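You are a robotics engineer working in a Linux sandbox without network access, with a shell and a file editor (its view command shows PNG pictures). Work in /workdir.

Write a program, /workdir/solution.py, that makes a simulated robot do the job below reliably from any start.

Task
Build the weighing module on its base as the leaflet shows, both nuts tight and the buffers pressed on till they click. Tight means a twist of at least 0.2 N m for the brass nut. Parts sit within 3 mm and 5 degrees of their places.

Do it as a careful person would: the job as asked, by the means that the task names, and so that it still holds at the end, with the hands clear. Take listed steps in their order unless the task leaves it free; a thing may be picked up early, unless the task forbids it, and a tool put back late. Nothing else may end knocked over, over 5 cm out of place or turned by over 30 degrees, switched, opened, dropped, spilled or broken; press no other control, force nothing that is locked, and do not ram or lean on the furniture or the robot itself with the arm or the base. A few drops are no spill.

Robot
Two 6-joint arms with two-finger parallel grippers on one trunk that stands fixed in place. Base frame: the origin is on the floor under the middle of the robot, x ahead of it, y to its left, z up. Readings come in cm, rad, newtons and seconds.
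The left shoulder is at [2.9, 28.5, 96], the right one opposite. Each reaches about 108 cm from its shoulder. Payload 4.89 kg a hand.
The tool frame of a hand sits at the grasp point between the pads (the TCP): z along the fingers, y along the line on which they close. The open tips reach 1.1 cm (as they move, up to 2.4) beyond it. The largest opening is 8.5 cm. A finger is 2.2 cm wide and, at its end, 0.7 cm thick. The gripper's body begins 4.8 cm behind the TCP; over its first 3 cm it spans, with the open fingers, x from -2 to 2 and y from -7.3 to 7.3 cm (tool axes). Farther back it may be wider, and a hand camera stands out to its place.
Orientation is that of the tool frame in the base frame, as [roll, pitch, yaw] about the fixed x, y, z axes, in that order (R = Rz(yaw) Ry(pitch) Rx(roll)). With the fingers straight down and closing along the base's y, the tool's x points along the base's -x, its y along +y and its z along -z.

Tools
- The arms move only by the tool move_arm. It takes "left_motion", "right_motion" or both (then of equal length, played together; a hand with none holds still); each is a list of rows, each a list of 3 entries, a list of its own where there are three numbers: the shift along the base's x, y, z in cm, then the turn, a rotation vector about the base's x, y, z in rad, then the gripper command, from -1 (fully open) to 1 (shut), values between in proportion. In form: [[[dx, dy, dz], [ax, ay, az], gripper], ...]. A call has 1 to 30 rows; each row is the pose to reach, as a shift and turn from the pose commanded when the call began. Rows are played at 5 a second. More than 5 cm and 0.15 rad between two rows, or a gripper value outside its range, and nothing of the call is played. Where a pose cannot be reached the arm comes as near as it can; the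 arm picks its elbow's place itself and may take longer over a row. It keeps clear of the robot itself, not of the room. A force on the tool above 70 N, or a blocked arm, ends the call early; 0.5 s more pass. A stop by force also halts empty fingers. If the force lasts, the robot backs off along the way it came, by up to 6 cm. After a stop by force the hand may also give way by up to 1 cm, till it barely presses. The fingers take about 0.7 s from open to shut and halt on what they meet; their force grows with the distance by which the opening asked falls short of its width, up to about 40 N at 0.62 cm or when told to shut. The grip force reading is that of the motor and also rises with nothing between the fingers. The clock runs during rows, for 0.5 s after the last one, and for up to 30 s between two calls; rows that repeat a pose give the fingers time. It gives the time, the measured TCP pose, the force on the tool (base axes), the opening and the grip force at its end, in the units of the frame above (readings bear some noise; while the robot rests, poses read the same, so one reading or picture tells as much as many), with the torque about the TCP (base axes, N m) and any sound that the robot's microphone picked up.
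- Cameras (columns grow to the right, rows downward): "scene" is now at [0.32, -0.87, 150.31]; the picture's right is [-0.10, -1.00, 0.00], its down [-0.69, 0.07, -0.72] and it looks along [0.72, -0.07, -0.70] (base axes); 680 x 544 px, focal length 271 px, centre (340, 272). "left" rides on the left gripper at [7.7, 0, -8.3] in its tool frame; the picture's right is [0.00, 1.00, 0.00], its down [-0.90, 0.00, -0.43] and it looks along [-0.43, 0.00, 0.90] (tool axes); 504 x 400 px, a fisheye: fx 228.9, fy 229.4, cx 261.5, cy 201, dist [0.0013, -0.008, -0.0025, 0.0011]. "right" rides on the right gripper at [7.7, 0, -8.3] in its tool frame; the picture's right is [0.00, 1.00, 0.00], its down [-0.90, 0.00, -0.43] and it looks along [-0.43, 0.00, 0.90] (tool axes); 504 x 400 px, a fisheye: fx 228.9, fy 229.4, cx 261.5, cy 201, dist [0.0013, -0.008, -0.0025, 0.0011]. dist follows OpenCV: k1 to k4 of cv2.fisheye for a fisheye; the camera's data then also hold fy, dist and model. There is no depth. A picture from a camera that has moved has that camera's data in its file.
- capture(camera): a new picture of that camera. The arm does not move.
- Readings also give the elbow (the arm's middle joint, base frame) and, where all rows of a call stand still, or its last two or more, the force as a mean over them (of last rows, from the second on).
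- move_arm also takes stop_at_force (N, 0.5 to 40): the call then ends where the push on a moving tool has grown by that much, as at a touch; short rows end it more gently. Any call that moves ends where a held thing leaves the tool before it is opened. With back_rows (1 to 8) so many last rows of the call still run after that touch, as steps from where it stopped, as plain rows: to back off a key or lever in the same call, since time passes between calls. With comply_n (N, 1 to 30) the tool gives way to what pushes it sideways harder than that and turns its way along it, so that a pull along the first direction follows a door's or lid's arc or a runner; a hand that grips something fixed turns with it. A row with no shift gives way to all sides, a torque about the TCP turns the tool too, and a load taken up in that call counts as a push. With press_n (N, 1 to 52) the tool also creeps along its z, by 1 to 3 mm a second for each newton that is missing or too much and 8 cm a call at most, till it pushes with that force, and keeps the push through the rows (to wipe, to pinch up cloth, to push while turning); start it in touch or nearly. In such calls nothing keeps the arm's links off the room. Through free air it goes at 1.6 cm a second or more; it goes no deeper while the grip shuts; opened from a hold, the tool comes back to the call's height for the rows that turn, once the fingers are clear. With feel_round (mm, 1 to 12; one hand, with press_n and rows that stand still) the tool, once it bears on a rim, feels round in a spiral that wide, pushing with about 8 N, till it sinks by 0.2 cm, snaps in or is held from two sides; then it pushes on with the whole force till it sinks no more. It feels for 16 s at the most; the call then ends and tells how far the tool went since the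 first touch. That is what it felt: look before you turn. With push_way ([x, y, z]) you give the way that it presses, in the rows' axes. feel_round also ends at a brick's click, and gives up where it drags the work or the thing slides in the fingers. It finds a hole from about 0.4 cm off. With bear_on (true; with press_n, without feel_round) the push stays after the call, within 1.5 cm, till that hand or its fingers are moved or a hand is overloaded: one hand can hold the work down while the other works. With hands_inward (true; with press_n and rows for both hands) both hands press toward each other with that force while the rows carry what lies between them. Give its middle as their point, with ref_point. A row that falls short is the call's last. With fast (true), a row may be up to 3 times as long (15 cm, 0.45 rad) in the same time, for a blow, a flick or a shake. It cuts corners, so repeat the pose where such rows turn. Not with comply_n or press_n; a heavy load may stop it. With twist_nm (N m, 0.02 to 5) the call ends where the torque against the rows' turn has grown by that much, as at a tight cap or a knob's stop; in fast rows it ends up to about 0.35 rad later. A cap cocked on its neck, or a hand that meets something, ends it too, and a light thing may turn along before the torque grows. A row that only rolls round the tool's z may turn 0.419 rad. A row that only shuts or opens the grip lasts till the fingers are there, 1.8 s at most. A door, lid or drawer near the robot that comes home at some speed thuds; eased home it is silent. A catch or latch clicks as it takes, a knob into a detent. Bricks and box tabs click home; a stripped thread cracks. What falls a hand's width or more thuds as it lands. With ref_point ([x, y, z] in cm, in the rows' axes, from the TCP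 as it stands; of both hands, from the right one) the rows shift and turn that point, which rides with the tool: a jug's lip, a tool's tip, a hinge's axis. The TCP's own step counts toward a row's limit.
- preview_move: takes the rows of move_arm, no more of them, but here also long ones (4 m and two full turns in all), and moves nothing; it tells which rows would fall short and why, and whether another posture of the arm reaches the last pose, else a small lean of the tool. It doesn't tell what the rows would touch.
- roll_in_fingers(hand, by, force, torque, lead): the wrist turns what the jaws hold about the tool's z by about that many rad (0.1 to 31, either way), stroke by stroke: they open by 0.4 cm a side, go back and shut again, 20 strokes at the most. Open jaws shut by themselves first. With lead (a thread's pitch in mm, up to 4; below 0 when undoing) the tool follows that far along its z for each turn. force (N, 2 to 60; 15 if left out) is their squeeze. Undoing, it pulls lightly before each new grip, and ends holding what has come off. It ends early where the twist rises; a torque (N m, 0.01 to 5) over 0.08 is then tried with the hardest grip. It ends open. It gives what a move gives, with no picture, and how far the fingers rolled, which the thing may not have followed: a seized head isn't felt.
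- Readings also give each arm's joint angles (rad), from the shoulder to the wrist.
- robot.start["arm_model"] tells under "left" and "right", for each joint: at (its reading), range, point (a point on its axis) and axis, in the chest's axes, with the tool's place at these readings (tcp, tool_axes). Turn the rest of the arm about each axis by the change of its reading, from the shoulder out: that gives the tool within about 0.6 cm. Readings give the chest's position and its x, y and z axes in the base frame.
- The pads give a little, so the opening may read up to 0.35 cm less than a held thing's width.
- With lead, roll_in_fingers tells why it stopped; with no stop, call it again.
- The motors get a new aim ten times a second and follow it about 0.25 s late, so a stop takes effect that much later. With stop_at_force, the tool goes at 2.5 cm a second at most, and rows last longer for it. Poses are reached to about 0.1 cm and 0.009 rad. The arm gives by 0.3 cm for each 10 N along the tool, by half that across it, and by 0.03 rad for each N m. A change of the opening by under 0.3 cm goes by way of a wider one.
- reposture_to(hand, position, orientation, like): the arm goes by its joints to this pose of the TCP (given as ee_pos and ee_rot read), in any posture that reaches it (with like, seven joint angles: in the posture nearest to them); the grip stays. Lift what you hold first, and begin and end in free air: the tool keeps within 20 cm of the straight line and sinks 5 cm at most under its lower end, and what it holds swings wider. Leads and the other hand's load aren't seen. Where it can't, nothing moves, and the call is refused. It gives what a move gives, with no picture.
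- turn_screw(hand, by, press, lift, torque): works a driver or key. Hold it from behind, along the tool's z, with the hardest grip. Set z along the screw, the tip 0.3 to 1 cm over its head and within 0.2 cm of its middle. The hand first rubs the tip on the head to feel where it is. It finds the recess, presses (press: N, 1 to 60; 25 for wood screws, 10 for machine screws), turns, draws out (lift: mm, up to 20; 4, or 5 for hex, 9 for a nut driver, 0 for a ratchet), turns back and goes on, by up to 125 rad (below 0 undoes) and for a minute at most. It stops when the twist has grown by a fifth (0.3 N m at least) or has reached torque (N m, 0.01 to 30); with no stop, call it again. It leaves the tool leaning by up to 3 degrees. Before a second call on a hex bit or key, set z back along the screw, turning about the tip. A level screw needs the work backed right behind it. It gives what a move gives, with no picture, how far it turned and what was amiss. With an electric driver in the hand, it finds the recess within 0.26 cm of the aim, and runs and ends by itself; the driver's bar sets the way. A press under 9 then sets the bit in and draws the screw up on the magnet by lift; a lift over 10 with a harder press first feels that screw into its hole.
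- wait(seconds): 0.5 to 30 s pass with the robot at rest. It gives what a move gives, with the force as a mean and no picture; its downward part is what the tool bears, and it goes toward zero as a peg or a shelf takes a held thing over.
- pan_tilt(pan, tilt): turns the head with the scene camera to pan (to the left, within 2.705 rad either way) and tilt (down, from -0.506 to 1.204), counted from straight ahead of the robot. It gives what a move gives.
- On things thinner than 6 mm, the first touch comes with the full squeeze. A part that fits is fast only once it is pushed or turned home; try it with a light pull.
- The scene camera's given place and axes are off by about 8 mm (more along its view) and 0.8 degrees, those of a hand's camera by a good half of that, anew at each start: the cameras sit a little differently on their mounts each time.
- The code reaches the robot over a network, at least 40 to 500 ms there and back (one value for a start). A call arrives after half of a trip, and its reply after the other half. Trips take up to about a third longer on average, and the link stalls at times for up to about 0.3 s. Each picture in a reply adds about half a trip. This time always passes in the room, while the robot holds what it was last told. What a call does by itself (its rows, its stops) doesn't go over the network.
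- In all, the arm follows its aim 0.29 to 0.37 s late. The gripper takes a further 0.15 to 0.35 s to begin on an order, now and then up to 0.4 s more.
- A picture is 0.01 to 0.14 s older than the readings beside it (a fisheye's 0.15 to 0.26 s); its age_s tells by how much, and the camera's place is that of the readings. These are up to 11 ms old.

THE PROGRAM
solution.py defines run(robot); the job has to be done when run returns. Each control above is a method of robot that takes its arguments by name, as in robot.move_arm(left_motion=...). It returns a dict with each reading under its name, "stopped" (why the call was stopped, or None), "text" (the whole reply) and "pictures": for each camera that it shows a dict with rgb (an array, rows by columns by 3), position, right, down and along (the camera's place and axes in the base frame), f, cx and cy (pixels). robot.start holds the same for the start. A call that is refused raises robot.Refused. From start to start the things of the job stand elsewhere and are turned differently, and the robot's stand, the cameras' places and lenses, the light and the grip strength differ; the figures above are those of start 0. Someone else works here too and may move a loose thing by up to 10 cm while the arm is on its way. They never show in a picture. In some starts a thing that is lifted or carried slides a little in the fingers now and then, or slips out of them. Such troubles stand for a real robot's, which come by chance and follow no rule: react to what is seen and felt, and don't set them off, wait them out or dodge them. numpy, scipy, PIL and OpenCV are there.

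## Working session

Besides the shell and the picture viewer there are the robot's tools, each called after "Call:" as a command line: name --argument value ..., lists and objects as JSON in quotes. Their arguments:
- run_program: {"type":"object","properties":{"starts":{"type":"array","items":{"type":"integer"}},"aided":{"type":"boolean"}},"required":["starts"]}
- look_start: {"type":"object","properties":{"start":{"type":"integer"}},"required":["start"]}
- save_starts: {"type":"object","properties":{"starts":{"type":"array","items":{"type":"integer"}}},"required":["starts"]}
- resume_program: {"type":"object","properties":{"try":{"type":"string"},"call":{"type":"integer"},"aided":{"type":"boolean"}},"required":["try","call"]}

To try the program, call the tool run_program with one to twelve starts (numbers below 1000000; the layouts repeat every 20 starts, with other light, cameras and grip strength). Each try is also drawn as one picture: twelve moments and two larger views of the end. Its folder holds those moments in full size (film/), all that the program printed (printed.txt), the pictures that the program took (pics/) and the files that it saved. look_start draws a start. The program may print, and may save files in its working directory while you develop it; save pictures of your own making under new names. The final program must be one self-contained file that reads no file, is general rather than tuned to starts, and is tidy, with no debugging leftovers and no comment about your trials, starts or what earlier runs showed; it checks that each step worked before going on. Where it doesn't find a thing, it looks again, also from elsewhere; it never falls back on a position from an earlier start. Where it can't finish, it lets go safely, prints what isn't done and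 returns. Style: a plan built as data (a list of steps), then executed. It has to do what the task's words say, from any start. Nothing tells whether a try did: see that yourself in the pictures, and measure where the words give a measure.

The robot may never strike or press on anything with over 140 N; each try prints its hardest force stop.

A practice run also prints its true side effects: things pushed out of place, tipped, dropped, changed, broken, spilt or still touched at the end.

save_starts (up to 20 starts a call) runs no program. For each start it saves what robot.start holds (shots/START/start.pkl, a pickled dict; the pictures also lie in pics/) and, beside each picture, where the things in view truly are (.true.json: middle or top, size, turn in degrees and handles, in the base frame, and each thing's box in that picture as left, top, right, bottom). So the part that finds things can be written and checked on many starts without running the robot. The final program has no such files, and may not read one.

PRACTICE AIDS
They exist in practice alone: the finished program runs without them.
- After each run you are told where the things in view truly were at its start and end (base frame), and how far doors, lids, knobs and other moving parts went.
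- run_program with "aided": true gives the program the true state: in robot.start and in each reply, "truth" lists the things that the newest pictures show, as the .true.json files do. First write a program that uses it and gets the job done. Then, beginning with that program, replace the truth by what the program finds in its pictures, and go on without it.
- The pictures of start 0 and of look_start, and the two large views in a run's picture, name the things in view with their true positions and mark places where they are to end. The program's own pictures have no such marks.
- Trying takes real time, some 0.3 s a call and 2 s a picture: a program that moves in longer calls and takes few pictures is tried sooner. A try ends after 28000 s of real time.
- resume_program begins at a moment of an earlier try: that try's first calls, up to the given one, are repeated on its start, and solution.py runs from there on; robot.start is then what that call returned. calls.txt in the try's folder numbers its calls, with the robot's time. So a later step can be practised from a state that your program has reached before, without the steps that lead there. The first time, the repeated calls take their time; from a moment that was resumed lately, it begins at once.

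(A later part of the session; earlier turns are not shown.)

```bash
cd /workdir/dev; cat p7_job.py
```

```text
# ----------------------------------------------------------------------------
# The job
# ----------------------------------------------------------------------------

TIGHT = 0.3      # N m with which the nuts are done up
PITCH = 1.0      # mm
LEAST_ROLL = 15  # rad; a nut that is tight sooner has jammed on its way down
SEATED = 0.3     # a part that stops higher above its place than this is not home
TRIES = 6        # for each step
PLACE_TOLERANCE = 0.3
ANGLE_TOLERANCE = math.radians(4)
STUDY_ANGLES = ((-1.4, 0.3), (0, 0.45), (1.4, 0.3), (2.7, 0.1))


class Job:
    def __init__(self, robot):
        self.robot, self.bench = robot, Bench()
        self.left, self.right = Arm(robot, "left"), Arm(robot, "right")
        self.base_astray = False

    # -- moving and looking

    def travel(self, arm, goal):
        way = way_to(self.bench, arm, goal)
        if way is None:
            raise Trouble("no clear way for the hand")
        if not arm.move(*way, step=3.0 if arm.held else Arm.ROW_SHIFT):
            raise Trouble(f"the hand was stopped on its way: {arm.reply['stopped']}")

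    def park(self, arm):
        """Take the hand back to its own side, high above the bench's front."""
        goal = tool_pose((WORK_AREA[0] - 6, arm.shoulder[1] * 1.1, self.bench.z + 26))
        if norm(arm.aim[:3, 3] - goal[:3, 3]) > 1:
            self.travel(arm, goal)

    def take_turn(self, arm):
        self.park(self.left if arm is self.right else self.right)

    def look(self, arm):
        picture = self.robot.capture(camera=arm.name)["pictures"][arm.name]
        arm.camera.note_mount(picture, arm.pose)
        return View(picture, arm.camera, arm.opening, self.bench.points())

    def look_from(self, arm, pose):
        self.travel(arm, pose)
        return self.look(arm)

    # -- getting to know the bench

    def survey(self):
        """Pictures of the whole work area from above, each with the region that it shows well."""
        x0, x1, y0, y1 = WORK_AREA
        shots = []
        for arm, stops in ((self.left, (0.68, 0.86)), (self.right, (0.56, 0.38, 0.2))):
            self.take_turn(arm)
            for share in stops:
                y = y0 + share * (y1 - y0)
                view = self.look_from(arm, viewpoint(arm, ((x0 + x1) / 2 - 4, y, self.bench.z), 34))
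                shots.append((view, (x0, x1, max(y - 24, y0), min(y + 24, y1))))
        return shots

    def find_base(self, shots):
        """Its brass stop tells which way round the base stands; once built on, it is taken to have kept that way."""
        known, found = self.bench.built.get("base"), []
        for view, region in shots:
            for pose in candidates(view, BASE, self.bench.z, region, ()):
                pose = fit_standing([view], BASE, pose)
                score, share = agreement(view, BASE, pose)
                ways = [pose, pose @ flat(0, 0, 0, math.pi)]
                stop = grid_points(2.4, 4, -0.8, 0.8, 2, 0.2)
                signs = [way[:3, 0] @ known.pose[:3, 0] if known else sample(view.tint("brass"), view.pixels(apply(way, stop))).mean()
                         for way in ways]
                if score > 0.4 and share > 0.5 and max(signs) > 0.1:
                    found.append(Part(BASE, ways[int(np.argmax(signs))], score * share))
        if not found:
            raise Trouble("the base is not to be seen")
        best = max(found, key=lambda part: part.score)
        self.bench.built.setdefault("base", best)
        self.bench.move_module(best.pose)

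    def track_base(self, views, fitted=()):
        """See whether the base, which stands loose, is still where it was, and follow it."""
        bench, base = self.bench, self.bench.built["base"]
        others = bench.module[1:] + bench.loose + list(fitted)
        pose = fit_standing(views, BASE, base.pose, others, COARSE, 0.3)
        score, share = max(agreement(view, BASE, pose, others) for view in views)
        if share > 0.4 and score < 0.35:
            self.base_astray = True
            raise Trouble("the base is not where it was")
        if share > 0.4 and score > 0.6:
            ends = [(-8, 0, 0), (8, 0, 0)]
            moved = np.linalg.norm(apply(pose, ends) - apply(base.pose, ends), axis=1).max() > 0.17
            bench.move_module(blend(base.pose, pose, 1.0 if moved else 0.3))

    def feel_height(self):
        """Touch the base's plate with the shut fingers, to learn how high it and the bench are."""
        arm, base = self.right, self.bench.built["base"]
        spot = min((apply(base.pose, (0, y, PLATE)) for y in (-4, 4)), key=lambda spot: distance(spot, arm.shoulder))
        touch = backed_off(tool_pose(spot), tip_reach(0))
        self.travel(arm, shifted(touch, dz=6))
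        arm.work_fingers(0)
        arm.move(shifted(touch, dz=2))
        touched = not arm.play(arm.path(arm.aim, shifted(touch, dz=-1.5), step=0.12), stop_at_force=3)
        error = arm.pose[2, 3] - touch[2, 3]
        arm.move(shifted(touch, dz=6))
        arm.work_fingers(FULL_OPENING)
        if not touched:
            raise Trouble("the base's plate was not felt")
        base.pose = shifted(base.pose, dz=error)
        self.bench.z = base.pose[2, 3]

    def circle_base(self, arm, angles):
        middle = apply(self.bench.built["base"].pose, (0, 0, PLATE))
        self.take_turn(arm)
        return [self.look_from(arm, viewpoint(arm, middle, 21, yaw, lean)) for yaw, lean in angles]

    def calibrate(self, views, slack):
        """Find where a hand's camera truly sits from its pictures of the base, whose place may be off by `slack`."""
        base, camera = self.bench.built["base"], views[0].camera
        first, correction = base.pose, camera.correction

        def arrange(x):
            camera.correction = correction @ frame(x[:3], x[3:6])
            return shifted(first, *x[6:9]) @ flat(0, 0, 0, x[9])

        spread = np.r_[0.5, 0.5, 0.5, 0.015, 0.015, 0.015, slack, 0.05 * slack[0]] + 1e-5
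        base.pose = fit(views, BASE, arrange, spread, ((14, True), (10, True)) + COARSE + FINE[2:], self.bench.loose)
        self.bench.z = base.pose[2, 3]
        if np.median([agreement(view, BASE, base.pose, self.bench.loose)[0] for view in views]) < 0.6:
            camera.correction, base.pose = correction, first
            raise Trouble("the pictures of the base do not agree")

    def take_stock(self, shots):
        self.bench.loose = []
        for view, region in shots:
            self.bench.add_sightings(view, region)
        self.bench.map_out([view for view, _ in shots])

    def prepare(self):
        shots = self.survey()
        self.find_base(shots)
        self.take_stock(shots)
        views = self.circle_base(self.right, ((-2.2, 0), (-1.4, 0), (-0.7, 0.35), (0, 0), (0.7, 0.35), (1.6, 0), (2.4, -0.2)))
        self.calibrate(views, (1, 1, 1))
        self.feel_height()
        self.calibrate(views, (1, 1, 0))
        self.calibrate(self.circle_base(self.left, ((-1.6, 0.2), (-0.6, 0.3), (0.5, 0.2))), (0, 0, 0))
        self.take_stock(shots)

    # -- fetching a part

    def study(self, kind, spot):
        """Look at a spot from all sides for a part that may lie anyhow. Tells whether it is found."""
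        bench = self.bench
        for _ in range(2):
            target = (*spot[:2], bench.z + 1.5)
            arm = max((self.right, self.left), key=lambda arm: min(arm.slack(tool_pose(target)), 3))
            heading = arm.posture(tool_pose(target))[1]
            self.take_turn(arm)
            poses = [viewpoint(arm, target, 25, heading + yaw, lean) for yaw, lean in STUDY_ANGLES]
            self.travel(arm, viewpoint(arm, target, 25, heading))
            arm.work_fingers(FULL_OPENING)
            views = [self.look(arm)] + [self.look_from(arm, pose) for pose in poses if is_clear(bench, arm, pose, 1.0)]
            self.track_base(views)
            part = locate(bench, views, kind, region_about(spot, 18))
            if part is None or part.score < 0.3:
                return False
            if part.score > 0.6 and distance(part.centre, spot) < 8:
                break
            spot = part.centre
        if part.score > 0.45:
            bench.loose.append(part)
        return part.score > 0.45

    def search(self, kind):
        """Look over the whole bench again; then closely wherever something like the part shows, and round the module."""
        bench, shots = self.bench, self.survey()
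        known = [part for part in bench.loose if part.kind is kind]
        for view, region in shots:
            bench.add_sightings(view, region)
        hints = [part for part in bench.loose if part.kind is kind and not any(other.covers(part.centre) for other in known)]
        bench.loose = [part for part in bench.loose if part not in hints]
        views, base = [view for view, _ in shots], bench.built["base"]
        hints += filter(None, (locate(bench, views, kind, region) for _, region in shots))
        spots = [hint.centre for hint in sorted(hints, key=lambda hint: -hint.score) if hint.score > 0.25]
        spots += [apply(base.pose, (x, y, 0)) for x, y in ((0, 0), (0, 14), (22, 0), (-22, 0))]
        return any(self.study(kind, spot) for k, spot in enumerate(spots) if all(distance(spot, tried) > 6 for tried in spots[:k]))

    def find_strays(self):
        bench = self.bench
        while bench.astray:
            part = bench.astray[0]
            if not self.study(part.kind, part.centre) and bench.count(part.kind) < NEEDED[part.kind]:
                self.search(part.kind)
            bench.astray.remove(part)

    def choose(self, step):
        """The arm and the grasp for the step's next move, and whether that takes the part straight to its place.

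        A part that has fallen, or that the growing module would shut in, is moved first. None if no grasp has room.
        """
        bench, arms = self.bench, (self.right, self.left)

        def moves(parts):
            return [(arm, grasp, False) for part in parts for arm in arms if (grasp := best_grasp(bench, arm, part))]

        def gets_shut_in(part):
            last = LAST_STEP[part.kind]
            return part.score > 0.65 and last.name not in bench.built and not any(best_grasp(foreseen(bench, last), arm, part) for arm in arms)

        parts = [part for part in bench.loose if part.kind is step.kind]
        options = moves(bench.fallen) if bench.fallen else (
            moves(filter(gets_shut_in, bench.loose))
            or [(self.right, grasp, True) for part in parts if (grasp := direct_grasp(bench, self.right, part, step))]
            or moves(parts))
        return min(options, key=lambda option: option[1].cost - 2 * option[1].part.score, default=None)

    def drag(self, part):
        """Draw a part that the fingers cannot get round into the open."""
        bench = self.bench
        for margin in (0.25, 0, -0.3):
            if options := [(arm, *drag) for arm in (self.right, self.left) for drag in drags(bench, arm, part, margin)]:
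                break
        else:
            bench.lose(part)
            raise Trouble(f"the fingers have no room at the {part.kind.name}")
        arm, _, first, shift = max(options, key=lambda option: option[1])
        self.take_turn(arm)
        self.travel(arm, viewpoint_over(bench, arm, first))
        arm.work_fingers(0)
        arm.move(backed_off(first, APPROACH))
        if not arm.play(arm.path(arm.aim, backed_off(first, 0.8), step=0.4) + arm.path(backed_off(first, 0.8), backed_off(first, -0.8), step=0.12), stop_at_force=3):
            arm.press(4, arm.path(arm.aim, shifted(arm.aim, *shift), step=0.3), push_way=[0, 0, -1])
            part.pose = shifted(part.pose, *shift)
        arm.move(backed_off(arm.aim, APPROACH), step=0.5, stop_at_force=10)
        bench.lose(part)

    def sight(self, arm, part):
        """Look again at a loose part and at what is round it. Tells whether it is still about where it was."""
        bench, view, before = self.bench, self.look(arm), part.centre
        bench.loose.remove(part)
        others = bench.module + bench.loose
        pose = fit_standing([view], part.kind, part.pose, others)
        score, share = rate(view, part.kind, pose, others)
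        if part.fallen and score > 0.4 and share > 0.25:
            part.pose = pose
            bench.loose.append(part)
            return distance(before, part.centre) < 1.5
        bench.add_sightings(view, region_about(before, 16))
        rivals = [other for other in bench.loose if other.kind is part.kind and part.covers(other.centre)]
        if part.fallen or score < max([0.55] + [rival.score - 0.03 for rival in rivals]) or share < 0.25:
            bench.loose = [other for other in bench.loose if other not in rivals or (other.score > 0.65 and not part.fallen)]
            if bench.count(part.kind) < NEEDED[part.kind]:
                bench.astray.append(part)
            return False
        part.pose = pose
        bench.loose = [other for other in bench.loose if not part.covers(other.centre)] + [part]
        return distance(before, part.centre) < 1.5

    def close_in(self, arm, grasp):
        """Bring the open hand over the part and look. Tells whether the grasp still holds good."""
        self.take_turn(arm)
        self.travel(arm, viewpoint_over(self.bench, arm, grasp.tool))
        arm.work_fingers(grasp.opening)
        return self.sight(arm, grasp.part) and arm.reaches(grasp.tool, 0.2) and has_room(self.bench, arm, grasp)

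    def pick(self, arm, grasp):
        """Come down round the part, see that it is there, take it and lift it. Tells whether that worked."""
        part, above = grasp.part, backed_off(grasp.tool, APPROACH)
        arm.work_fingers(grasp.opening)
        arm.move(above)
        if arm.move(backed_off(grasp.tool, 3.2), grasp.tool, step=0.4, stop_at_force=8) and self.sight(arm, part):
            off = inverse(arm.pose) @ grasp.tool
            if norm(off[:2, 3]) < 0.5 and norm(turn_between(np.eye(4), off)) < 0.12:
                if norm(off[:2, 3]) > 0.15:
                    arm.move(grasp.tool, step=0.1, stop_at_force=8)
                    off = inverse(arm.pose) @ grasp.tool
                arm.work_fingers(0)
                if -0.45 < arm.opening - grasp.width < 0.15 and arm.opening > 0.03:
                    self.bench.loose.remove(part)
                    arm.held, arm.width = Part(part.kind, shifted(grasp.held, off[0, 3], 0, off[2, 3])), grasp.width
                    self.lift(arm)
                    return True
                arm.work_fingers(max(grasp.opening, arm.opening + 1))
        arm.move(above, step=1.5)
        if part in self.bench.loose:
            self.bench.lose(part)
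        return False

    def lift(self, arm):
        """Raise the part that has just been gripped clear of all that is round it."""
        kind = arm.held.kind
        points = apply(arm.aim @ arm.held.pose, kind.surface)
        rise = next((dz for dz in range(2, 7) if self.bench.is_apart(points + (0, 0, dz), 1.5).all()), 7)
        if not arm.move(arm.within_reach(shifted(arm.aim, dz=rise), 0.2), step=0.5, stop_at_force=12):
            if arm.gripping:
                self.bench.astray.append(self.let_go(arm, APPROACH))
            raise Trouble(f"the {kind.name} did not come up with the hand")

    def measure_hold(self, arm):
        """Look at the part in the fingers and bring its pose there up to date."""
        view, held = self.look(arm), arm.held
        pose, score = fit_held(view, held, arm.width)
        if not arm.gripping or score < 0.35:
            raise Trouble(f"the {held.kind.name} is not in the fingers as it should be")
        held.pose = inverse(view.tool) @ pose
        return view

    def let_go(self, arm, back, play=1.2):
        """Open the fingers a little and draw them away. Gives the part as it was let go."""
        part = Part(arm.held.kind, arm.pose @ arm.held.pose)
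        arm.work_fingers(arm.width + play)
        arm.held = None
        arm.move(backed_off(arm.aim, 1.5), step=0.4)
        arm.move(arm.within_reach(backed_off(arm.aim, back - 1.5), 0.2), step=1.5)
        return part

    def put_down(self, arm, step):
        """Stand the held part on a free spot from which the right hand can fit it."""
        bench, kind, measured = self.bench, arm.held.kind, False
        place = free_spot(bench, arm, self.right, step if step.kind is kind else LAST_STEP[kind])
        self.travel(arm, arm.within_reach(shifted(place @ release_for(arm.held, arm.width), dz=2.5), 0.2))
        with contextlib.suppress(Trouble):
            self.measure_hold(arm)
            measured = True
        tool = place @ release_for(arm.held, arm.width)
        arm.move(arm.within_reach(shifted(tool, dz=2.0), 0.2))
        near = shifted(tool, dz=0.5)
        arm.play(arm.path(arm.aim, near, step=0.4) + arm.path(near, shifted(tool, dz=-0.2), step=0.1), stop_at_force=4)
        if not arm.gripping:
            raise Trouble(f"the {kind.name} slipped out of the fingers")
        if measured and arm.pose[2, 3] > tool[2, 3] + 0.7:
            arm.move(arm.within_reach(shifted(tool, dz=4.0), 0.2), step=1.0)
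            bench.avoid(place[:3, 3])
            raise Trouble(f"the {kind.name} met something where it was to be put down")
        tilted = tilt_of(tool @ arm.held.pose) > 0.06
        part = self.let_go(arm, APPROACH, 0.7 if tilted else 1.2)
        if tilted or not measured or part.pose[2, 3] > bench.z + 0.3:
            bench.astray.append(part)
        else:
            bench.loose.append(Part(kind, place))
            self.sight(arm, bench.loose[-1])

    def fetch(self, step):
        """Get a part for the step into the right hand, if need be by way of a better spot."""
        bench = self.bench
        for _ in range(12):
            self.find_strays()
            if not any(part.kind is step.kind for part in bench.loose) and not self.search(step.kind):
                raise Trouble(f"no {step.kind.name} is to be seen")
            arm, grasp, direct = self.choose(step) or (None, None, False)
            if grasp is None and bench.fallen:
                self.drag(bench.fallen[0])
            elif grasp is None:
                next(part for part in bench.loose if part.kind is step.kind).fallen = True
            elif self.close_in(arm, grasp) and self.pick(arm, grasp):
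                if direct:
                    return
                self.put_down(arm, step)
        raise Trouble(f"the {step.kind.name} could not be fetched")

    # -- fitting a part

    def seat(self, step):
        arm = self.right
        seat = seat_for(self.bench, arm, step, arm.held.pose, arm.width)
        if seat is None:
            raise Trouble(f"the {step.kind.name} is held badly for its place")
        return seat

    def line_up(self, step):
        """Hold the part just above its pins; gives the tool pose at which it is home."""
        arm = self.right
        for move, height in ((self.travel, 2.0), (Arm.move, HOVER)):
            move(arm, arm.within_reach(shifted(self.seat(step), dz=step.pins + height) @ inverse(arm.held.pose), 0.1))
            view = self.measure_hold(arm)
            self.track_base([view], [Part(step.kind, view.tool @ arm.held.pose)])
        home = self.seat(step) @ inverse(arm.held.pose)
        arm.move(shifted(home, dz=step.pins + HOVER - 0.3))
        return home

    def gap(self, home):
        """How far above its place the held part is."""
        arm = self.right
        if not arm.gripping:
            raise Trouble(f"the {arm.held.kind.name} slipped out of the fingers")
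        return arm.pose[2, 3] - home[2, 3]

    def lower(self, step, home, force):
        """Down along the pins until the part bears on something."""
        arm, heights = self.right, [step.pins + 0.3, step.pins - 0.3, 0.3, -0.3]
        rows = arm.path(arm.aim, shifted(home, dz=heights[0]))
        for start, end, length in zip(heights, heights[1:], (0.1, 0.3, 0.1)):
            rows += arm.path(shifted(home, dz=start), shifted(home, dz=end), step=length)
        arm.play(rows, stop_at_force=force)

    def lift_off(self, step, home, why):
        arm = self.right
        arm.move(shifted(arm.aim, dz=step.pins + HOVER - self.gap(home)), step=0.5)
        raise Trouble(f"the {step.kind.name} {why}")

    def ease_on(self, step, home, depth):
        """Slide the part down its pins to `depth` above home, feeling for the way where it catches."""
        self.lower(step, home, 6)
        for _ in range(3):
            if self.gap(home) >= depth:
                self.right.press(10, feel_round=3, push_way=[0, 0, -1])
        if self.gap(home) >= depth:
            self.lift_off(step, home, "did not go onto its pins")

    def slip(self, step, home):
        """Put a part with two holes on a stud and a dowel, and square it up within their play."""
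        arm = self.right
        self.ease_on(step, home, SEATED)
        pins = frame(apply(arm.pose @ arm.held.pose, step.kind.holes))
        arm.move(about(pins, frame(turn=turn_between(arm.pose, home)), arm.pose), stop_at_force=6)
        arm.play(arm.path(arm.aim, shifted(arm.aim, dz=-0.5), step=0.1), stop_at_force=3)

    def lay(self, step, home):
        """Set the pan on the buffers, whose cones draw it into place."""
        self.lower(step, home, 4)
        if self.gap(home) > 0.55:
            self.lift_off(step, home, "did not go over the buffers' tips")

    def holds_fast(self):
        """Pull lightly at the part in the fingers."""
        arm = self.right
        start = arm.pose
        stuck = not arm.play(arm.path(start, shifted(start, dz=0.7), step=0.08), stop_at_force=6)
        return stuck and arm.gripping and arm.pose[2, 3] - start[2, 3] < 0.25

    def screw(self, step, home):
        arm = self.right
        self.ease_on(step, home, step.pins - 0.17)
        stud = frame(apply(arm.aim @ arm.held.pose, (0, 0, 0)))
        angles = np.arange(0.13, arm.roll(arm.aim) + Arm.WRIST_LIMIT - 0.3, 0.13)
        turns = list(itertools.takewhile(lambda pose: arm.slack(pose) > 0, (about(stud, flat(0, 0, 0, -angle), arm.aim) for angle in angles)))
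        arm.press(5, turns, twist_nm=0.15)
        if not self.holds_fast():
            self.lift_off(step, home, "did not take its thread")
        self.centre_on_nut()
        rolled = 0.0
        for _ in range(7):
            reply = arm.use("roll_in_fingers", by=31, lead=PITCH, torque=TIGHT)
            rolled += reply["fingers rolled"]
            if reply["stopped"] and self.is_tight() and rolled > LEAST_ROLL:
                return
        self.let_go(arm, step.pins + 3)
        raise DeadEnd("the nut is on its thread, but does not come down tight")

    def centre_on_nut(self):
        """Take hold of the nut anew if it is off the hand's axis."""
        arm, grip = self.right, NUT.grips[0]
        off = apply(arm.held.pose, (0, 0, grip.z)) - (0, 0, tip_reach(grip.width))
        if abs(off[0]) > 0.12 or abs(off[2]) > 0.2:
            arm.work_fingers(arm.width + 1.0)
            arm.held.pose = shifted(arm.held.pose, -off[0], 0, -off[2])
            arm.move(arm.pose @ frame((off[0], 0, off[2])), step=0.1, stop_at_force=6)

    def is_tight(self):
        """Twist the nut by small steps and read whether it bears the torque."""
        arm = self.right
        arm.grip = 1 - 2 * arm.opening / FULL_OPENING
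        arm.work_fingers(0)
        torques = []
        while len(torques) < 12 and max(torques, default=0) < TIGHT - 0.02 and arm.roll(arm.aim) > -Arm.WRIST_LIMIT:
            arm.play([arm.aim @ flat(0, 0, 0, 0.03)] * 2)
            torques.append(arm.read("moment")[2])
        return len(torques) > 0 and (max(torques) >= TIGHT - 0.02 or np.mean(torques[-3:]) > 0.22)

    def click(self, step, home):
        """Press a buffer onto its pin till it is heard to snap home."""
        arm = self.right
        arm.sounds = ""
        self.lower(step, home, 6)
        for force, feeling in ((10, {"feel_round": 3}), (14, {}), (10, {"feel_round": 4}), (20, {})):
            if not self.snapped() and (feeling or self.gap(home) < step.pins - 0.2):
                arm.press(force, push_way=[0, 0, -1], **feeling)
        if not self.snapped():
            self.lift_off(step, home, "did not click")

    def snapped(self):
        sounds = self.right.sounds
        return max(sounds.rfind("snap"), sounds.rfind("click")) > sounds.rfind("pop")

    def inspect(self, step):
        """Look from two sides at a part that has been let go on its place, and see that it sits there."""
        arm, bench = self.right, self.bench
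        heading, yaw = arm.posture(arm.aim)[1], arm.unwound(arm.aim)[6]
        aside = viewpoint(arm, bench.built[step.name].centre, 19, yaw + math.copysign(1.5, heading - yaw))
        views = [self.look(arm), self.look_from(arm, aside)]
        self.track_base(views)
        part = bench.built.pop(step.name)
        place, others = place_of(bench, step), bench.module + bench.loose
        part.pose = fit_free(views, part.kind, place, others)
        part.score = max(agreement(view, part.kind, part.pose, others)[0] for view in views)
        error = inverse(place) @ part.pose
        if part.score < 0.35:
            bench.astray.append(part)
            raise Trouble(f"the {step.kind.name} is not to be seen at its place")
        askew = max(abs(yaw_of(error)), tilt_of(error)) > ANGLE_TOLERANCE
        if step.fixing in ("slip", "lay") and (askew or norm(error[:2, 3]) > PLACE_TOLERANCE or error[2, 3] > SEATED + 0.1):
            bench.loose.append(Part(part.kind, part.pose, part.score, fallen=True))
            raise Trouble(f"the {step.kind.name} does not sit right")
        part.pose = place @ flat(error[0, 3], error[1, 3], 0, yaw_of(error))
        bench.built[step.name] = part
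        return error

    # -- the steps, and what is done when one goes wrong

    def recover(self, step):
        """Empty the hands and find out again where things are."""
        for arm in (self.right, self.left):
            if arm.gripping:
                self.put_down(arm, step)
            elif arm.held:
                self.bench.astray.append(Part(arm.held.kind, arm.aim @ arm.held.pose))
                arm.held = None
                arm.move(arm.within_reach(shifted(arm.aim, dz=6)), step=1.5)
                arm.work_fingers(FULL_OPENING)
        if self.base_astray:
            self.find_base(self.survey())
            self.base_astray = False

    def fit_part(self, step):
        self.recover(step)
        if step.name not in self.bench.built:
            self.fetch(step)
            getattr(self, step.fixing)(step, self.line_up(step))
            self.let_go(self.right, step.pins + 3)
            self.bench.built[step.name] = Part(step.kind, place_of(self.bench, step))
        self.inspect(step)

    def attempt(self, name, action, tries=TRIES):
        """Carry out an action, trying again where it goes wrong. Tells whether it is done."""
        for _ in range(tries):
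            try:
                action()
                return True
            except (Trouble, self.robot.Refused) as trouble:
                print(f"{name}: {trouble}")
                if isinstance(trouble, DeadEnd):
                    break
        return False

    def finish(self):
        """Leave both hands empty and clear of the bench."""
        for arm in (self.right, self.left):
            if arm.gripping:
                self.attempt("putting down", lambda: self.put_down(arm, LAST_STEP[arm.held.kind]), 2)
            if not self.attempt("drawing back", lambda: self.park(arm), 1):
                arm.move(arm.within_reach(shifted(arm.aim, dz=self.bench.z + 26 - arm.aim[2, 3])))
                self.attempt("drawing back", lambda: self.park(arm), 1)
```

```bash
cd /workdir/dev; cat p4_arm.py p5_bench.py p5_locate.py p8_run.py
```

```text
# ----------------------------------------------------------------------------
# An arm
# ----------------------------------------------------------------------------


class Arm:
    ROW_SHIFT, ROW_TURN = 4.0, 0.14
    WRIST_LIMIT = 2.92

    def __init__(self, robot, name):
        self.robot, self.name, self.reply = robot, name, robot.start
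        self.aim, self.grip = self.pose, -1.0
        self.held, self.width = None, 0.0    # the part in the fingers, posed in the tool frame, and its width there
        self.sounds = ""
        self.camera = Camera(robot.start["pictures"][name], self.pose)
        model = robot.start["arm_model"][name]
        points, axes = np.array(model["point"]), np.array(model["axis"])

        def link(a, b):
            return norm(np.cross(points[b] - points[a], axes[1]))

        self.shoulder = points[0] + robot.start["chest position"]
        self.span = link(1, 3) + link(3, 4)
        self.wrist_link = link(4, 6) if link(5, 6) < 1 else abs((points[6] - points[5]) @ axes[5])
        self.hand_length = norm(np.cross(np.array(model["tcp"]) - points[5], axes[5]))
        self.side_step = float((points[5] - points[0]) @ axes[1])

    def read(self, name):
        return self.reply[f"{self.name}_{name}"]

    @property
    def pose(self):
        return frame(self.read("ee_pos"), Rotation.from_euler("xyz", self.read("ee_rot")).as_rotvec())

    @property
    def opening(self):
        return self.read("grip_width")

    @property
    def gripping(self):
        return self.held is not None and self.opening > max(self.width - 0.6, 0.08)

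    def posture(self, pose):
        """For a tool pose: the forearm's end, the arm's heading and the wrist's roll."""
        fx, fy, fz = fingers = pose[:3, 2]
        wrist = pose[:3, 3] - self.hand_length * fingers - self.shoulder
        heading = math.atan2(wrist[1], wrist[0]) - math.asin(self.side_step / max(math.hypot(*wrist[:2]), 20))
        c, s = math.cos(heading), math.sin(heading)
        outward = np.array([-fz * c, -fz * s, fx * c + fy * s]) / math.hypot(fz, fx * c + fy * s)
        forearm = wrist - self.side_step * np.array([-s, c, 0]) - self.wrist_link * outward
        return forearm, heading, math.atan2(pose[:3, 1] @ -outward, pose[:3, 0] @ -outward)

    def wrist_joints(self, pose):
        """The middles of the wrist's housings."""
        forearm, heading, _ = self.posture(pose)
        end = self.shoulder + forearm
        return np.array([end, end + self.side_step * np.array([-math.sin(heading), math.cos(heading), 0]),
                         pose[:3, 3] - self.hand_length * pose[:3, 2]])

    def slack(self, pose):
        """How much farther the arm could stretch."""
        return self.span - norm(self.posture(pose)[0])

    def roll(self, pose):
        return self.posture(pose)[2]

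    def reaches(self, pose, slack=0.5):
        forearm, _, roll = self.posture(pose)
        return self.span - norm(forearm) > slack and abs(roll) < self.WRIST_LIMIT

    def within_reach(self, pose, slack=1.0):
        """The pose, drawn in toward the shoulder as far as the arm needs."""
        inward = self.shoulder[:2] - pose[:2, 3]
        while self.slack(pose) < slack:
            pose = shifted(pose, *(0.3 * inward / norm(inward)))
        return pose

    def unwound(self, pose):
        """A tool pose as position, lean and the yaw that the wrist gets to without passing its stop."""
        axis = np.cross((0, 0, -1), pose[:3, 2])
        lean = axis / (norm(axis) + 1e-12) * math.acos(np.clip(-pose[2, 2], -1, 1))
        yaw = yaw_of(frame(turn=-lean) @ pose @ inverse(FINGERS_DOWN))
        _, heading, roll = self.posture(pose)
        return np.r_[pose[:3, 3], lean, heading + roll + wrap(yaw - heading - roll)]

    def path(self, *poses, step=ROW_SHIFT):
        """The poses of the rows that lead from the first tool pose through the others."""
        rows = []
        for a, b in zip(map(self.unwound, poses), map(self.unwound, poses[1:])):
            turn = math.hypot(norm(b[3:6] - a[3:6]), b[6] - a[6]) * 1.05
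            count = math.ceil(max(norm(b[:3] - a[:3]) / step, turn / self.ROW_TURN, 1e-3))
            rows += [frame(p[:3], p[3:6]) @ flat(0, 0, 0, p[6]) @ FINGERS_DOWN for p in np.linspace(a, b, count + 1)[1:]]
        return rows

    def play(self, poses, **options):
        """Go through the poses in as few calls as may be. Tells whether no call was stopped."""
        while poses:
            count = next((k for k, pose in enumerate(poses[:30]) if norm(turn_between(self.aim, pose)) > 2.8), 30)
            batch, poses = poses[:count], poses[count:]
            rows = [[(pose[:3, 3] - self.aim[:3, 3]).tolist(), turn_between(self.aim, pose).tolist(), self.grip] for pose in batch]
            self.reply = self.robot.move_arm(**{f"{self.name}_motion": rows}, **options)
            self.aim = batch[-1]
            self.sounds += f" {self.reply.get('heard', '')}"
            if self.reply["stopped"]:
                self.aim = self.pose
                return False
            if norm(self.pose[:3, 3] - self.aim[:3, 3]) > 0.4 or norm(turn_between(self.aim, self.pose)) > 0.03:
                self.aim = self.pose
        return True

    def move(self, *goals, step=ROW_SHIFT, **options):
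        """A move through free air; where it ends also corrects what the arm is thought to aim at."""
        poses = self.path(self.aim, *goals, step=step)
        arrived = self.play(poses + poses[-1:] * 2, **options)
        self.aim = blend(self.aim, self.pose, 0.5)
        return arrived

    def press(self, force, poses=None, **options):
        """Push along the fingers with that force, standing still or while going through the poses."""
        unstopped = self.play(poses or [self.aim] * 2, press_n=force, **options)
        self.aim = self.pose
        return unstopped

    def use(self, control, **arguments):
        """Call one of the robot's other controls for this hand."""
        self.reply = getattr(self.robot, control)(hand=self.name, **arguments)
        self.aim = self.pose
        return self.reply

    def work_fingers(self, opening):
        """Open the fingers that wide; 0 shuts them."""
        grip = float(np.clip(1 - 2 * opening / FULL_OPENING, -1, 1))
        if grip != self.grip:
            self.grip = grip
            self.play([self.aim] * 2)


# ----------------------------------------------------------------------------
# What stands on the bench, and where the gripper has room
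# ----------------------------------------------------------------------------

WORK_AREA = (58.0, 112.0, -72.0, 34.0)     # the stretch in front of the robot that is searched
USUAL_BENCH_HEIGHT = 74.0                  # a first guess; the base's edges give the true one
HAND = (Shape().box(-2, 2, -7.3, 7.3, -7.8, -4.8).box(-3.8, 3.8, -6.5, 6.5, -12, -7.8).box(-4, 4, -4, 4, -18, -12)
        .box(-5.5, 5.5, -5.5, 5.5, -30, -18).box(3, 9.7, -2.2, 2.2, -12, -7))
HAND_BODY = HAND.surface(1.3)
WRIST_SIZE = 6.5


@functools.lru_cache(None)
def finger_points(opening):
    return finger_shape(opening).surface(0.6)


def region_about(point, half):
    return point[0] - half, point[0] + half, point[1] - half, point[1] + half


class Bench:
    MAP_STEP = 0.5
    MAP_AREA = (45.0, 130.0, -95.0, 50.0)

    def __init__(self):
        self.z = USUAL_BENCH_HEIGHT
        self.loose, self.built = [], {}
        self.astray = []    # parts that were let go or lost from view, each where it last was
        self.plain = self.to_edge = self.to_tall = self.to_clutter = None

    @property
    def module(self):
        return list(self.built.values())

    @property
    def fallen(self):
        return [part for part in self.loose if part.fallen]

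    def move_module(self, pose):
        """The base is at this pose now, and all that is built on it has gone along."""
        base, pose = self.built["base"], flat(*pose[:3, 3], yaw_of(pose))
        for part in self.module[1:]:
            part.pose = pose @ inverse(base.pose) @ part.pose
        base.pose = pose

    def lose(self, part):
        self.loose.remove(part)
        self.astray.append(part)

    def count(self, kind):
        return sum(part.kind is kind for part in self.module + self.loose)

    def points(self):
        return grid_points(*WORK_AREA, self.z, 1.0).reshape(-1, 3)

    def map_out(self, views):
        """Find the bench's edge, and whatever stands on it that is none of the parts."""
        points = grid_points(*self.MAP_AREA, self.z, self.MAP_STEP)
        bare, other = np.zeros(points.shape[:2], bool), np.zeros(points.shape[:2], bool)
        for view in views:
            shown = view.shows(points.reshape(-1, 3), self.module + self.loose).reshape(bare.shape)
            shown &= np.linalg.norm(points - view.pose[:3, 3], axis=2) < 62
            tint = sample(view.tint("bench"), view.pixels(points))
            bare |= shown & (tint > 0.5)
            other |= shown & (tint < 0.5)
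        _, labels = cv2.connectedComponents(cv2.morphologyEx(np.uint8(bare), cv2.MORPH_OPEN, np.ones((3, 3))))
        top = labels == 1 + np.bincount(labels.ravel())[1:].argmax()
        hull = cv2.fillConvexPoly(np.zeros(bare.shape, np.uint8), cv2.convexHull(cv2.findNonZero(np.uint8(top))), 1)
        self.to_edge = cv2.distanceTransform(hull, cv2.DIST_L2, 5) * self.MAP_STEP
        by_parts = ~self.is_apart(points.reshape(-1, 3), 2.5).reshape(bare.shape)
        self.plain = cv2.erode(cv2.morphologyEx(np.uint8(top | by_parts) & hull, cv2.MORPH_CLOSE, np.ones((5, 5))), np.ones((3, 3)))
        strange = np.uint8(other & ~bare & (self.to_edge > 1.5))
        clutter = cv2.morphologyEx(strange, cv2.MORPH_OPEN, np.ones((2, 2)))
        clutter.flat[~self.is_apart(points.reshape(-1, 3), 1.5)] = 0
        self.to_clutter = cv2.distanceTransform(1 - clutter, cv2.DIST_L2, 5) * self.MAP_STEP
        tall = cv2.morphologyEx(strange, cv2.MORPH_OPEN, np.ones((5, 5)))
        _, labels, stats, _ = cv2.connectedComponentsWithStats(tall)
        tall = (labels > 0) & (stats[labels, cv2.CC_STAT_AREA] * self.MAP_STEP ** 2 > 220)
        self.to_tall = cv2.distanceTransform(np.uint8(~tall), cv2.DIST_L2, 5) * self.MAP_STEP

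    def avoid(self, spot):
        """Put nothing down near this spot."""
        points = grid_points(*self.MAP_AREA, self.z, self.MAP_STEP)
        self.to_clutter = np.minimum(self.to_clutter, np.linalg.norm(points[..., :2] - spot[:2], axis=2) - 3)

    def look_up(self, chart, points):
        cells = np.rint((np.atleast_2d(points)[:, :2] - self.MAP_AREA[::2]) / self.MAP_STEP).astype(int)
        cells = np.clip(cells, 0, np.array(chart.shape) - 1)
        return chart[cells[:, 0], cells[:, 1]]

    def is_apart(self, points, margin, but=()):
        """Which of the points keep `margin` from the module and the loose parts."""
        apart = np.ones(len(points), bool)
        for part in self.module + self.loose:
            if part not in but:
                apart &= ~part.is_near(points, margin)
        return apart

    def is_free(self, points, margin, but=()):
        """Whether the points keep `margin` from all that stands on the bench."""
        if self.to_tall is not None:
            leaning_back = 0.2 * (points[:, 2] - self.z)
            if (self.look_up(self.to_tall, points - leaning_back[:, None] * (1, 0, 0)) < margin + 0.5).any():
                return False
        return self.is_apart(points, margin, but).all()

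    def room(self, arm, tool, opening, but=(), margins=(1.0, 0.5, 0.2)):
        """The first of the margins that the fingers keep from everything; 0 if they keep none, or hand or wrist would touch."""
        fingers, body, wrist = apply(tool, finger_points(round(opening, 1))), apply(tool, HAND_BODY), arm.wrist_joints(tool)
        if fingers[:, 2].min() < self.z + 0.02 or body[:, 2].min() < self.z + 0.8 or wrist[:, 2].min() < self.z + WRIST_SIZE + 4:
            return 0.0
        if not self.is_free(body, 0.6) or not self.is_free(wrist, WRIST_SIZE):
            return 0.0
        return next((margin for margin in margins if self.is_free(fingers, margin, but)), 0.0)

    def add_sightings(self, view, region):
        """Bring the list of standing parts up to date with a picture of that region."""
        def overlaps(part, others):
            return any(other.covers(part.centre) or part.covers(other.centre) for other in others)

        fixed, seen = self.module + self.fallen, []
        for kind in LOOSE_KINDS:
            seen += [part for part in detect(view, kind, self.z, region, fixed) if not overlaps(part, fixed + seen)]
        self.loose = [part for part in self.loose if not overlaps(part, seen) and not self.is_gone(view, part)] + seen

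    def is_gone(self, view, part):
        """Whether the picture shows bare bench where the part was."""
        points = part.centre + np.array([[0, 0, 0], [0.5, 0, 0], [-0.5, 0, 0], [0, 0.5, 0], [0, -0.5, 0]])
        return not part.fallen and view.shows(points).all() and sample(view.tint("bench"), view.pixels(points)).mean() > 0.6


# ----------------------------------------------------------------------------
# Finding a part that lies anyhow, from several pictures
# ----------------------------------------------------------------------------

VOXEL = 0.35


def colour_hull(bench, views, colour, points):
    """For each point, from 0 to 1, how far all pictures allow that something unknown of that colour is there."""
    def tint_at(view, points):
        tint = view.tint(colour)
        u, v = np.rint(view.pixels(points)).astype(int).T
        return tint[np.clip(v, 0, tint.shape[0] - 1), np.clip(u, 0, tint.shape[1] - 1)]

    others = bench.module + bench.loose
    hull, witnesses = np.float32(sum(tint_at(view, points) for view in views) > 0.8), np.zeros(len(points))
    for view in views:
        left, eye = np.flatnonzero(hull), view.pose[:3, 3]
        shown, tint = view.shows(points[left], others), tint_at(view, points[left])
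        unexplained = view.shows(eye + 3 * (points[left] - eye), [other for other in others if other.kind.colour == colour], 0.15)
        behind = eye + (points[left] - eye) * ((bench.z - eye[2]) / np.minimum(points[left, 2:] - eye[2], -1))
        hull[left] *= np.where(shown, ramp(tint, 0.1, 0.6), 1)
        witnesses[left] += shown * unexplained * bench.look_up(bench.plain, behind) * tint
    return hull * ramp(witnesses, 0.3, 1.6)


def poses_in_hull(hull, corner, look, count=1500):
    """Poses that put the look's outline inside the hull, the best first; found by climbing from random starts."""
    dice, centre = np.random.default_rng(0), np.mean(look.outline.bounds(), 0)
    spokes = look.outline.points[::max(1, len(look.outline.points) // 70)] - centre
    spokes *= 1 - 0.25 / np.linalg.norm(spokes, axis=1, keepdims=True)
    field = np.pad(gaussian_filter(hull, 0.6) + 0.5 * gaussian_filter(hull, 3), 1)

    def fill(turns, places):
        matrices = turns.as_matrix()
        cells = np.rint((spokes @ matrices.transpose(0, 2, 1) + places[:, None] - corner) / VOXEL).astype(int) + 1
        turned_away = np.maximum(0.65 * norm(look.up) - matrices[:, 2] @ look.up, 0)
        return field[tuple(np.clip(cells, 0, np.array(field.shape) - 1).transpose(2, 0, 1))].mean(1) - 2 * turned_away

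    cells = np.argwhere(hull > 0.4)
    turns, places = Rotation.from_quat(dice.normal(size=(count, 4))), corner + VOXEL * dice.choice(cells, count)
    scores = fill(turns, places)
    for size in np.geomspace(0.6, 0.04, 60):
        new_turns = Rotation.from_rotvec(size * dice.normal(size=(count, 3))) * turns
        new_places = places + 0.25 * size * np.abs(spokes).max() * dice.normal(size=(count, 3))
        new_scores = fill(new_turns, new_places)
        better = (new_scores > scores)[:, None]
        turns = Rotation.from_quat(np.where(better, new_turns.as_quat(), turns.as_quat()))
        places, scores = np.where(better, new_places, places), np.maximum(new_scores, scores)
    return [frame(places[k], turns[k].as_rotvec()) @ frame(-centre) for k in np.argsort(-scores)[:count // 2] if scores[k] > 0.25]


def plainest(kind, pose):
    """Of the poses that the part's form cannot tell apart, the one that is turned the least."""
    if kind is SPACER and pose[2, 2] < 0:
        return about(pose @ frame(kind.middle), frame(turn=(math.pi, 0, 0)), pose)
    if kind.period == 0:
        return flat(*pose[:3, 3], math.atan2(pose[1, 2], pose[0, 2])) @ frame(turn=(0, tilt_of(pose), 0))
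    return pose


def unlike(kind, poses, count):
    """The first so many of the poses that differ from each other, and only a few at any one place."""
    def apart(a, b):
        turned = abs(a[:3, 0] @ b[:3, 0]) if kind.period == math.pi else a[:3, 0] @ b[:3, 0] if kind.period else 1
        return norm(apply(a, kind.middle) - apply(b, kind.middle)), min(turned, a[:3, 2] @ b[:3, 2])

    kept = []
    for pose in (plainest(kind, pose) for pose in poses):
        gaps = [apart(pose, other) for other in kept]
        if not any(shift < 1.2 and cosine > 0.9 for shift, cosine in gaps) and sum(shift < 2.5 for shift, _ in gaps) < count / 2:
            kept.append(pose)
        if len(kept) == count:
            break
    return kept


def locate(bench, views, kind, region):
    """A part of the kind, other than the known ones, that the pictures show in the region; None if there is none."""
    level, others = bench.z, bench.module + bench.loose
    corner = np.array([region[0], region[2], level + 0.1])
    size = np.ceil(np.array([region[1] - region[0], region[3] - region[2], 10 + kind.radius]) / VOXEL).astype(int)
    hull = colour_hull(bench, views, kind.colour, corner + VOXEL * np.indices(size).reshape(3, -1).T).reshape(size)
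    if (hull > 0.4).sum() < 20:
        return None

    def settle(pose):
        pivot = frame(apply(pose, kind.middle))
        pose = fit(views, kind, lambda x: about(pivot, frame(x[:3], x[3:]), pose), (1, 1, 1, 0.4, 0.4, 0.4), COARSE + FINE[2:], others)
        scores, shares = np.transpose([rate(view, kind, pose, others) for view in views])
        points = apply(pose, kind.surface)
        sunk = points[:, 2].min() < level - 0.4 or any(other.is_near(points, -0.4).any() for other in others if other.kind is BASE)
        afloat = sum(points[:, 2].min() > level + gap and not any(other.is_near(points, gap).any() for other in others) for gap in (0.3, 1.5))
        return Part(kind, plainest(kind, pose), scores @ shares / max(shares.sum(), 1.3) - 0.3 * sunk - 0.17 * afloat, True)

    starts = [pose for look in kind.looks for pose in unlike(kind, poses_in_hull(hull, corner, look), 24 // len(kind.looks))]
    part = max(map(settle, starts), key=lambda part: part.score, default=None)
    if part and tilt_of(part.pose) < 0.13 and abs(part.pose[2, 3] - level) < 0.35:
        part.pose, part.fallen = fit_standing(views, kind, flat(*part.pose[:2, 3], level, yaw_of(part.pose)), others, FINE), False
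    return part


def run(robot):
    job, undone = Job(robot), list(PLAN)
    try:
        if job.attempt("getting to know the bench", job.prepare, 3):
            while undone and job.attempt(undone[0].name, lambda: job.fit_part(undone[0])):
                undone.pop(0)
    finally:
        job.finish()
        print(f"Not done: {', '.join(step.name for step in undone)}." if undone else "The module is built.")
```

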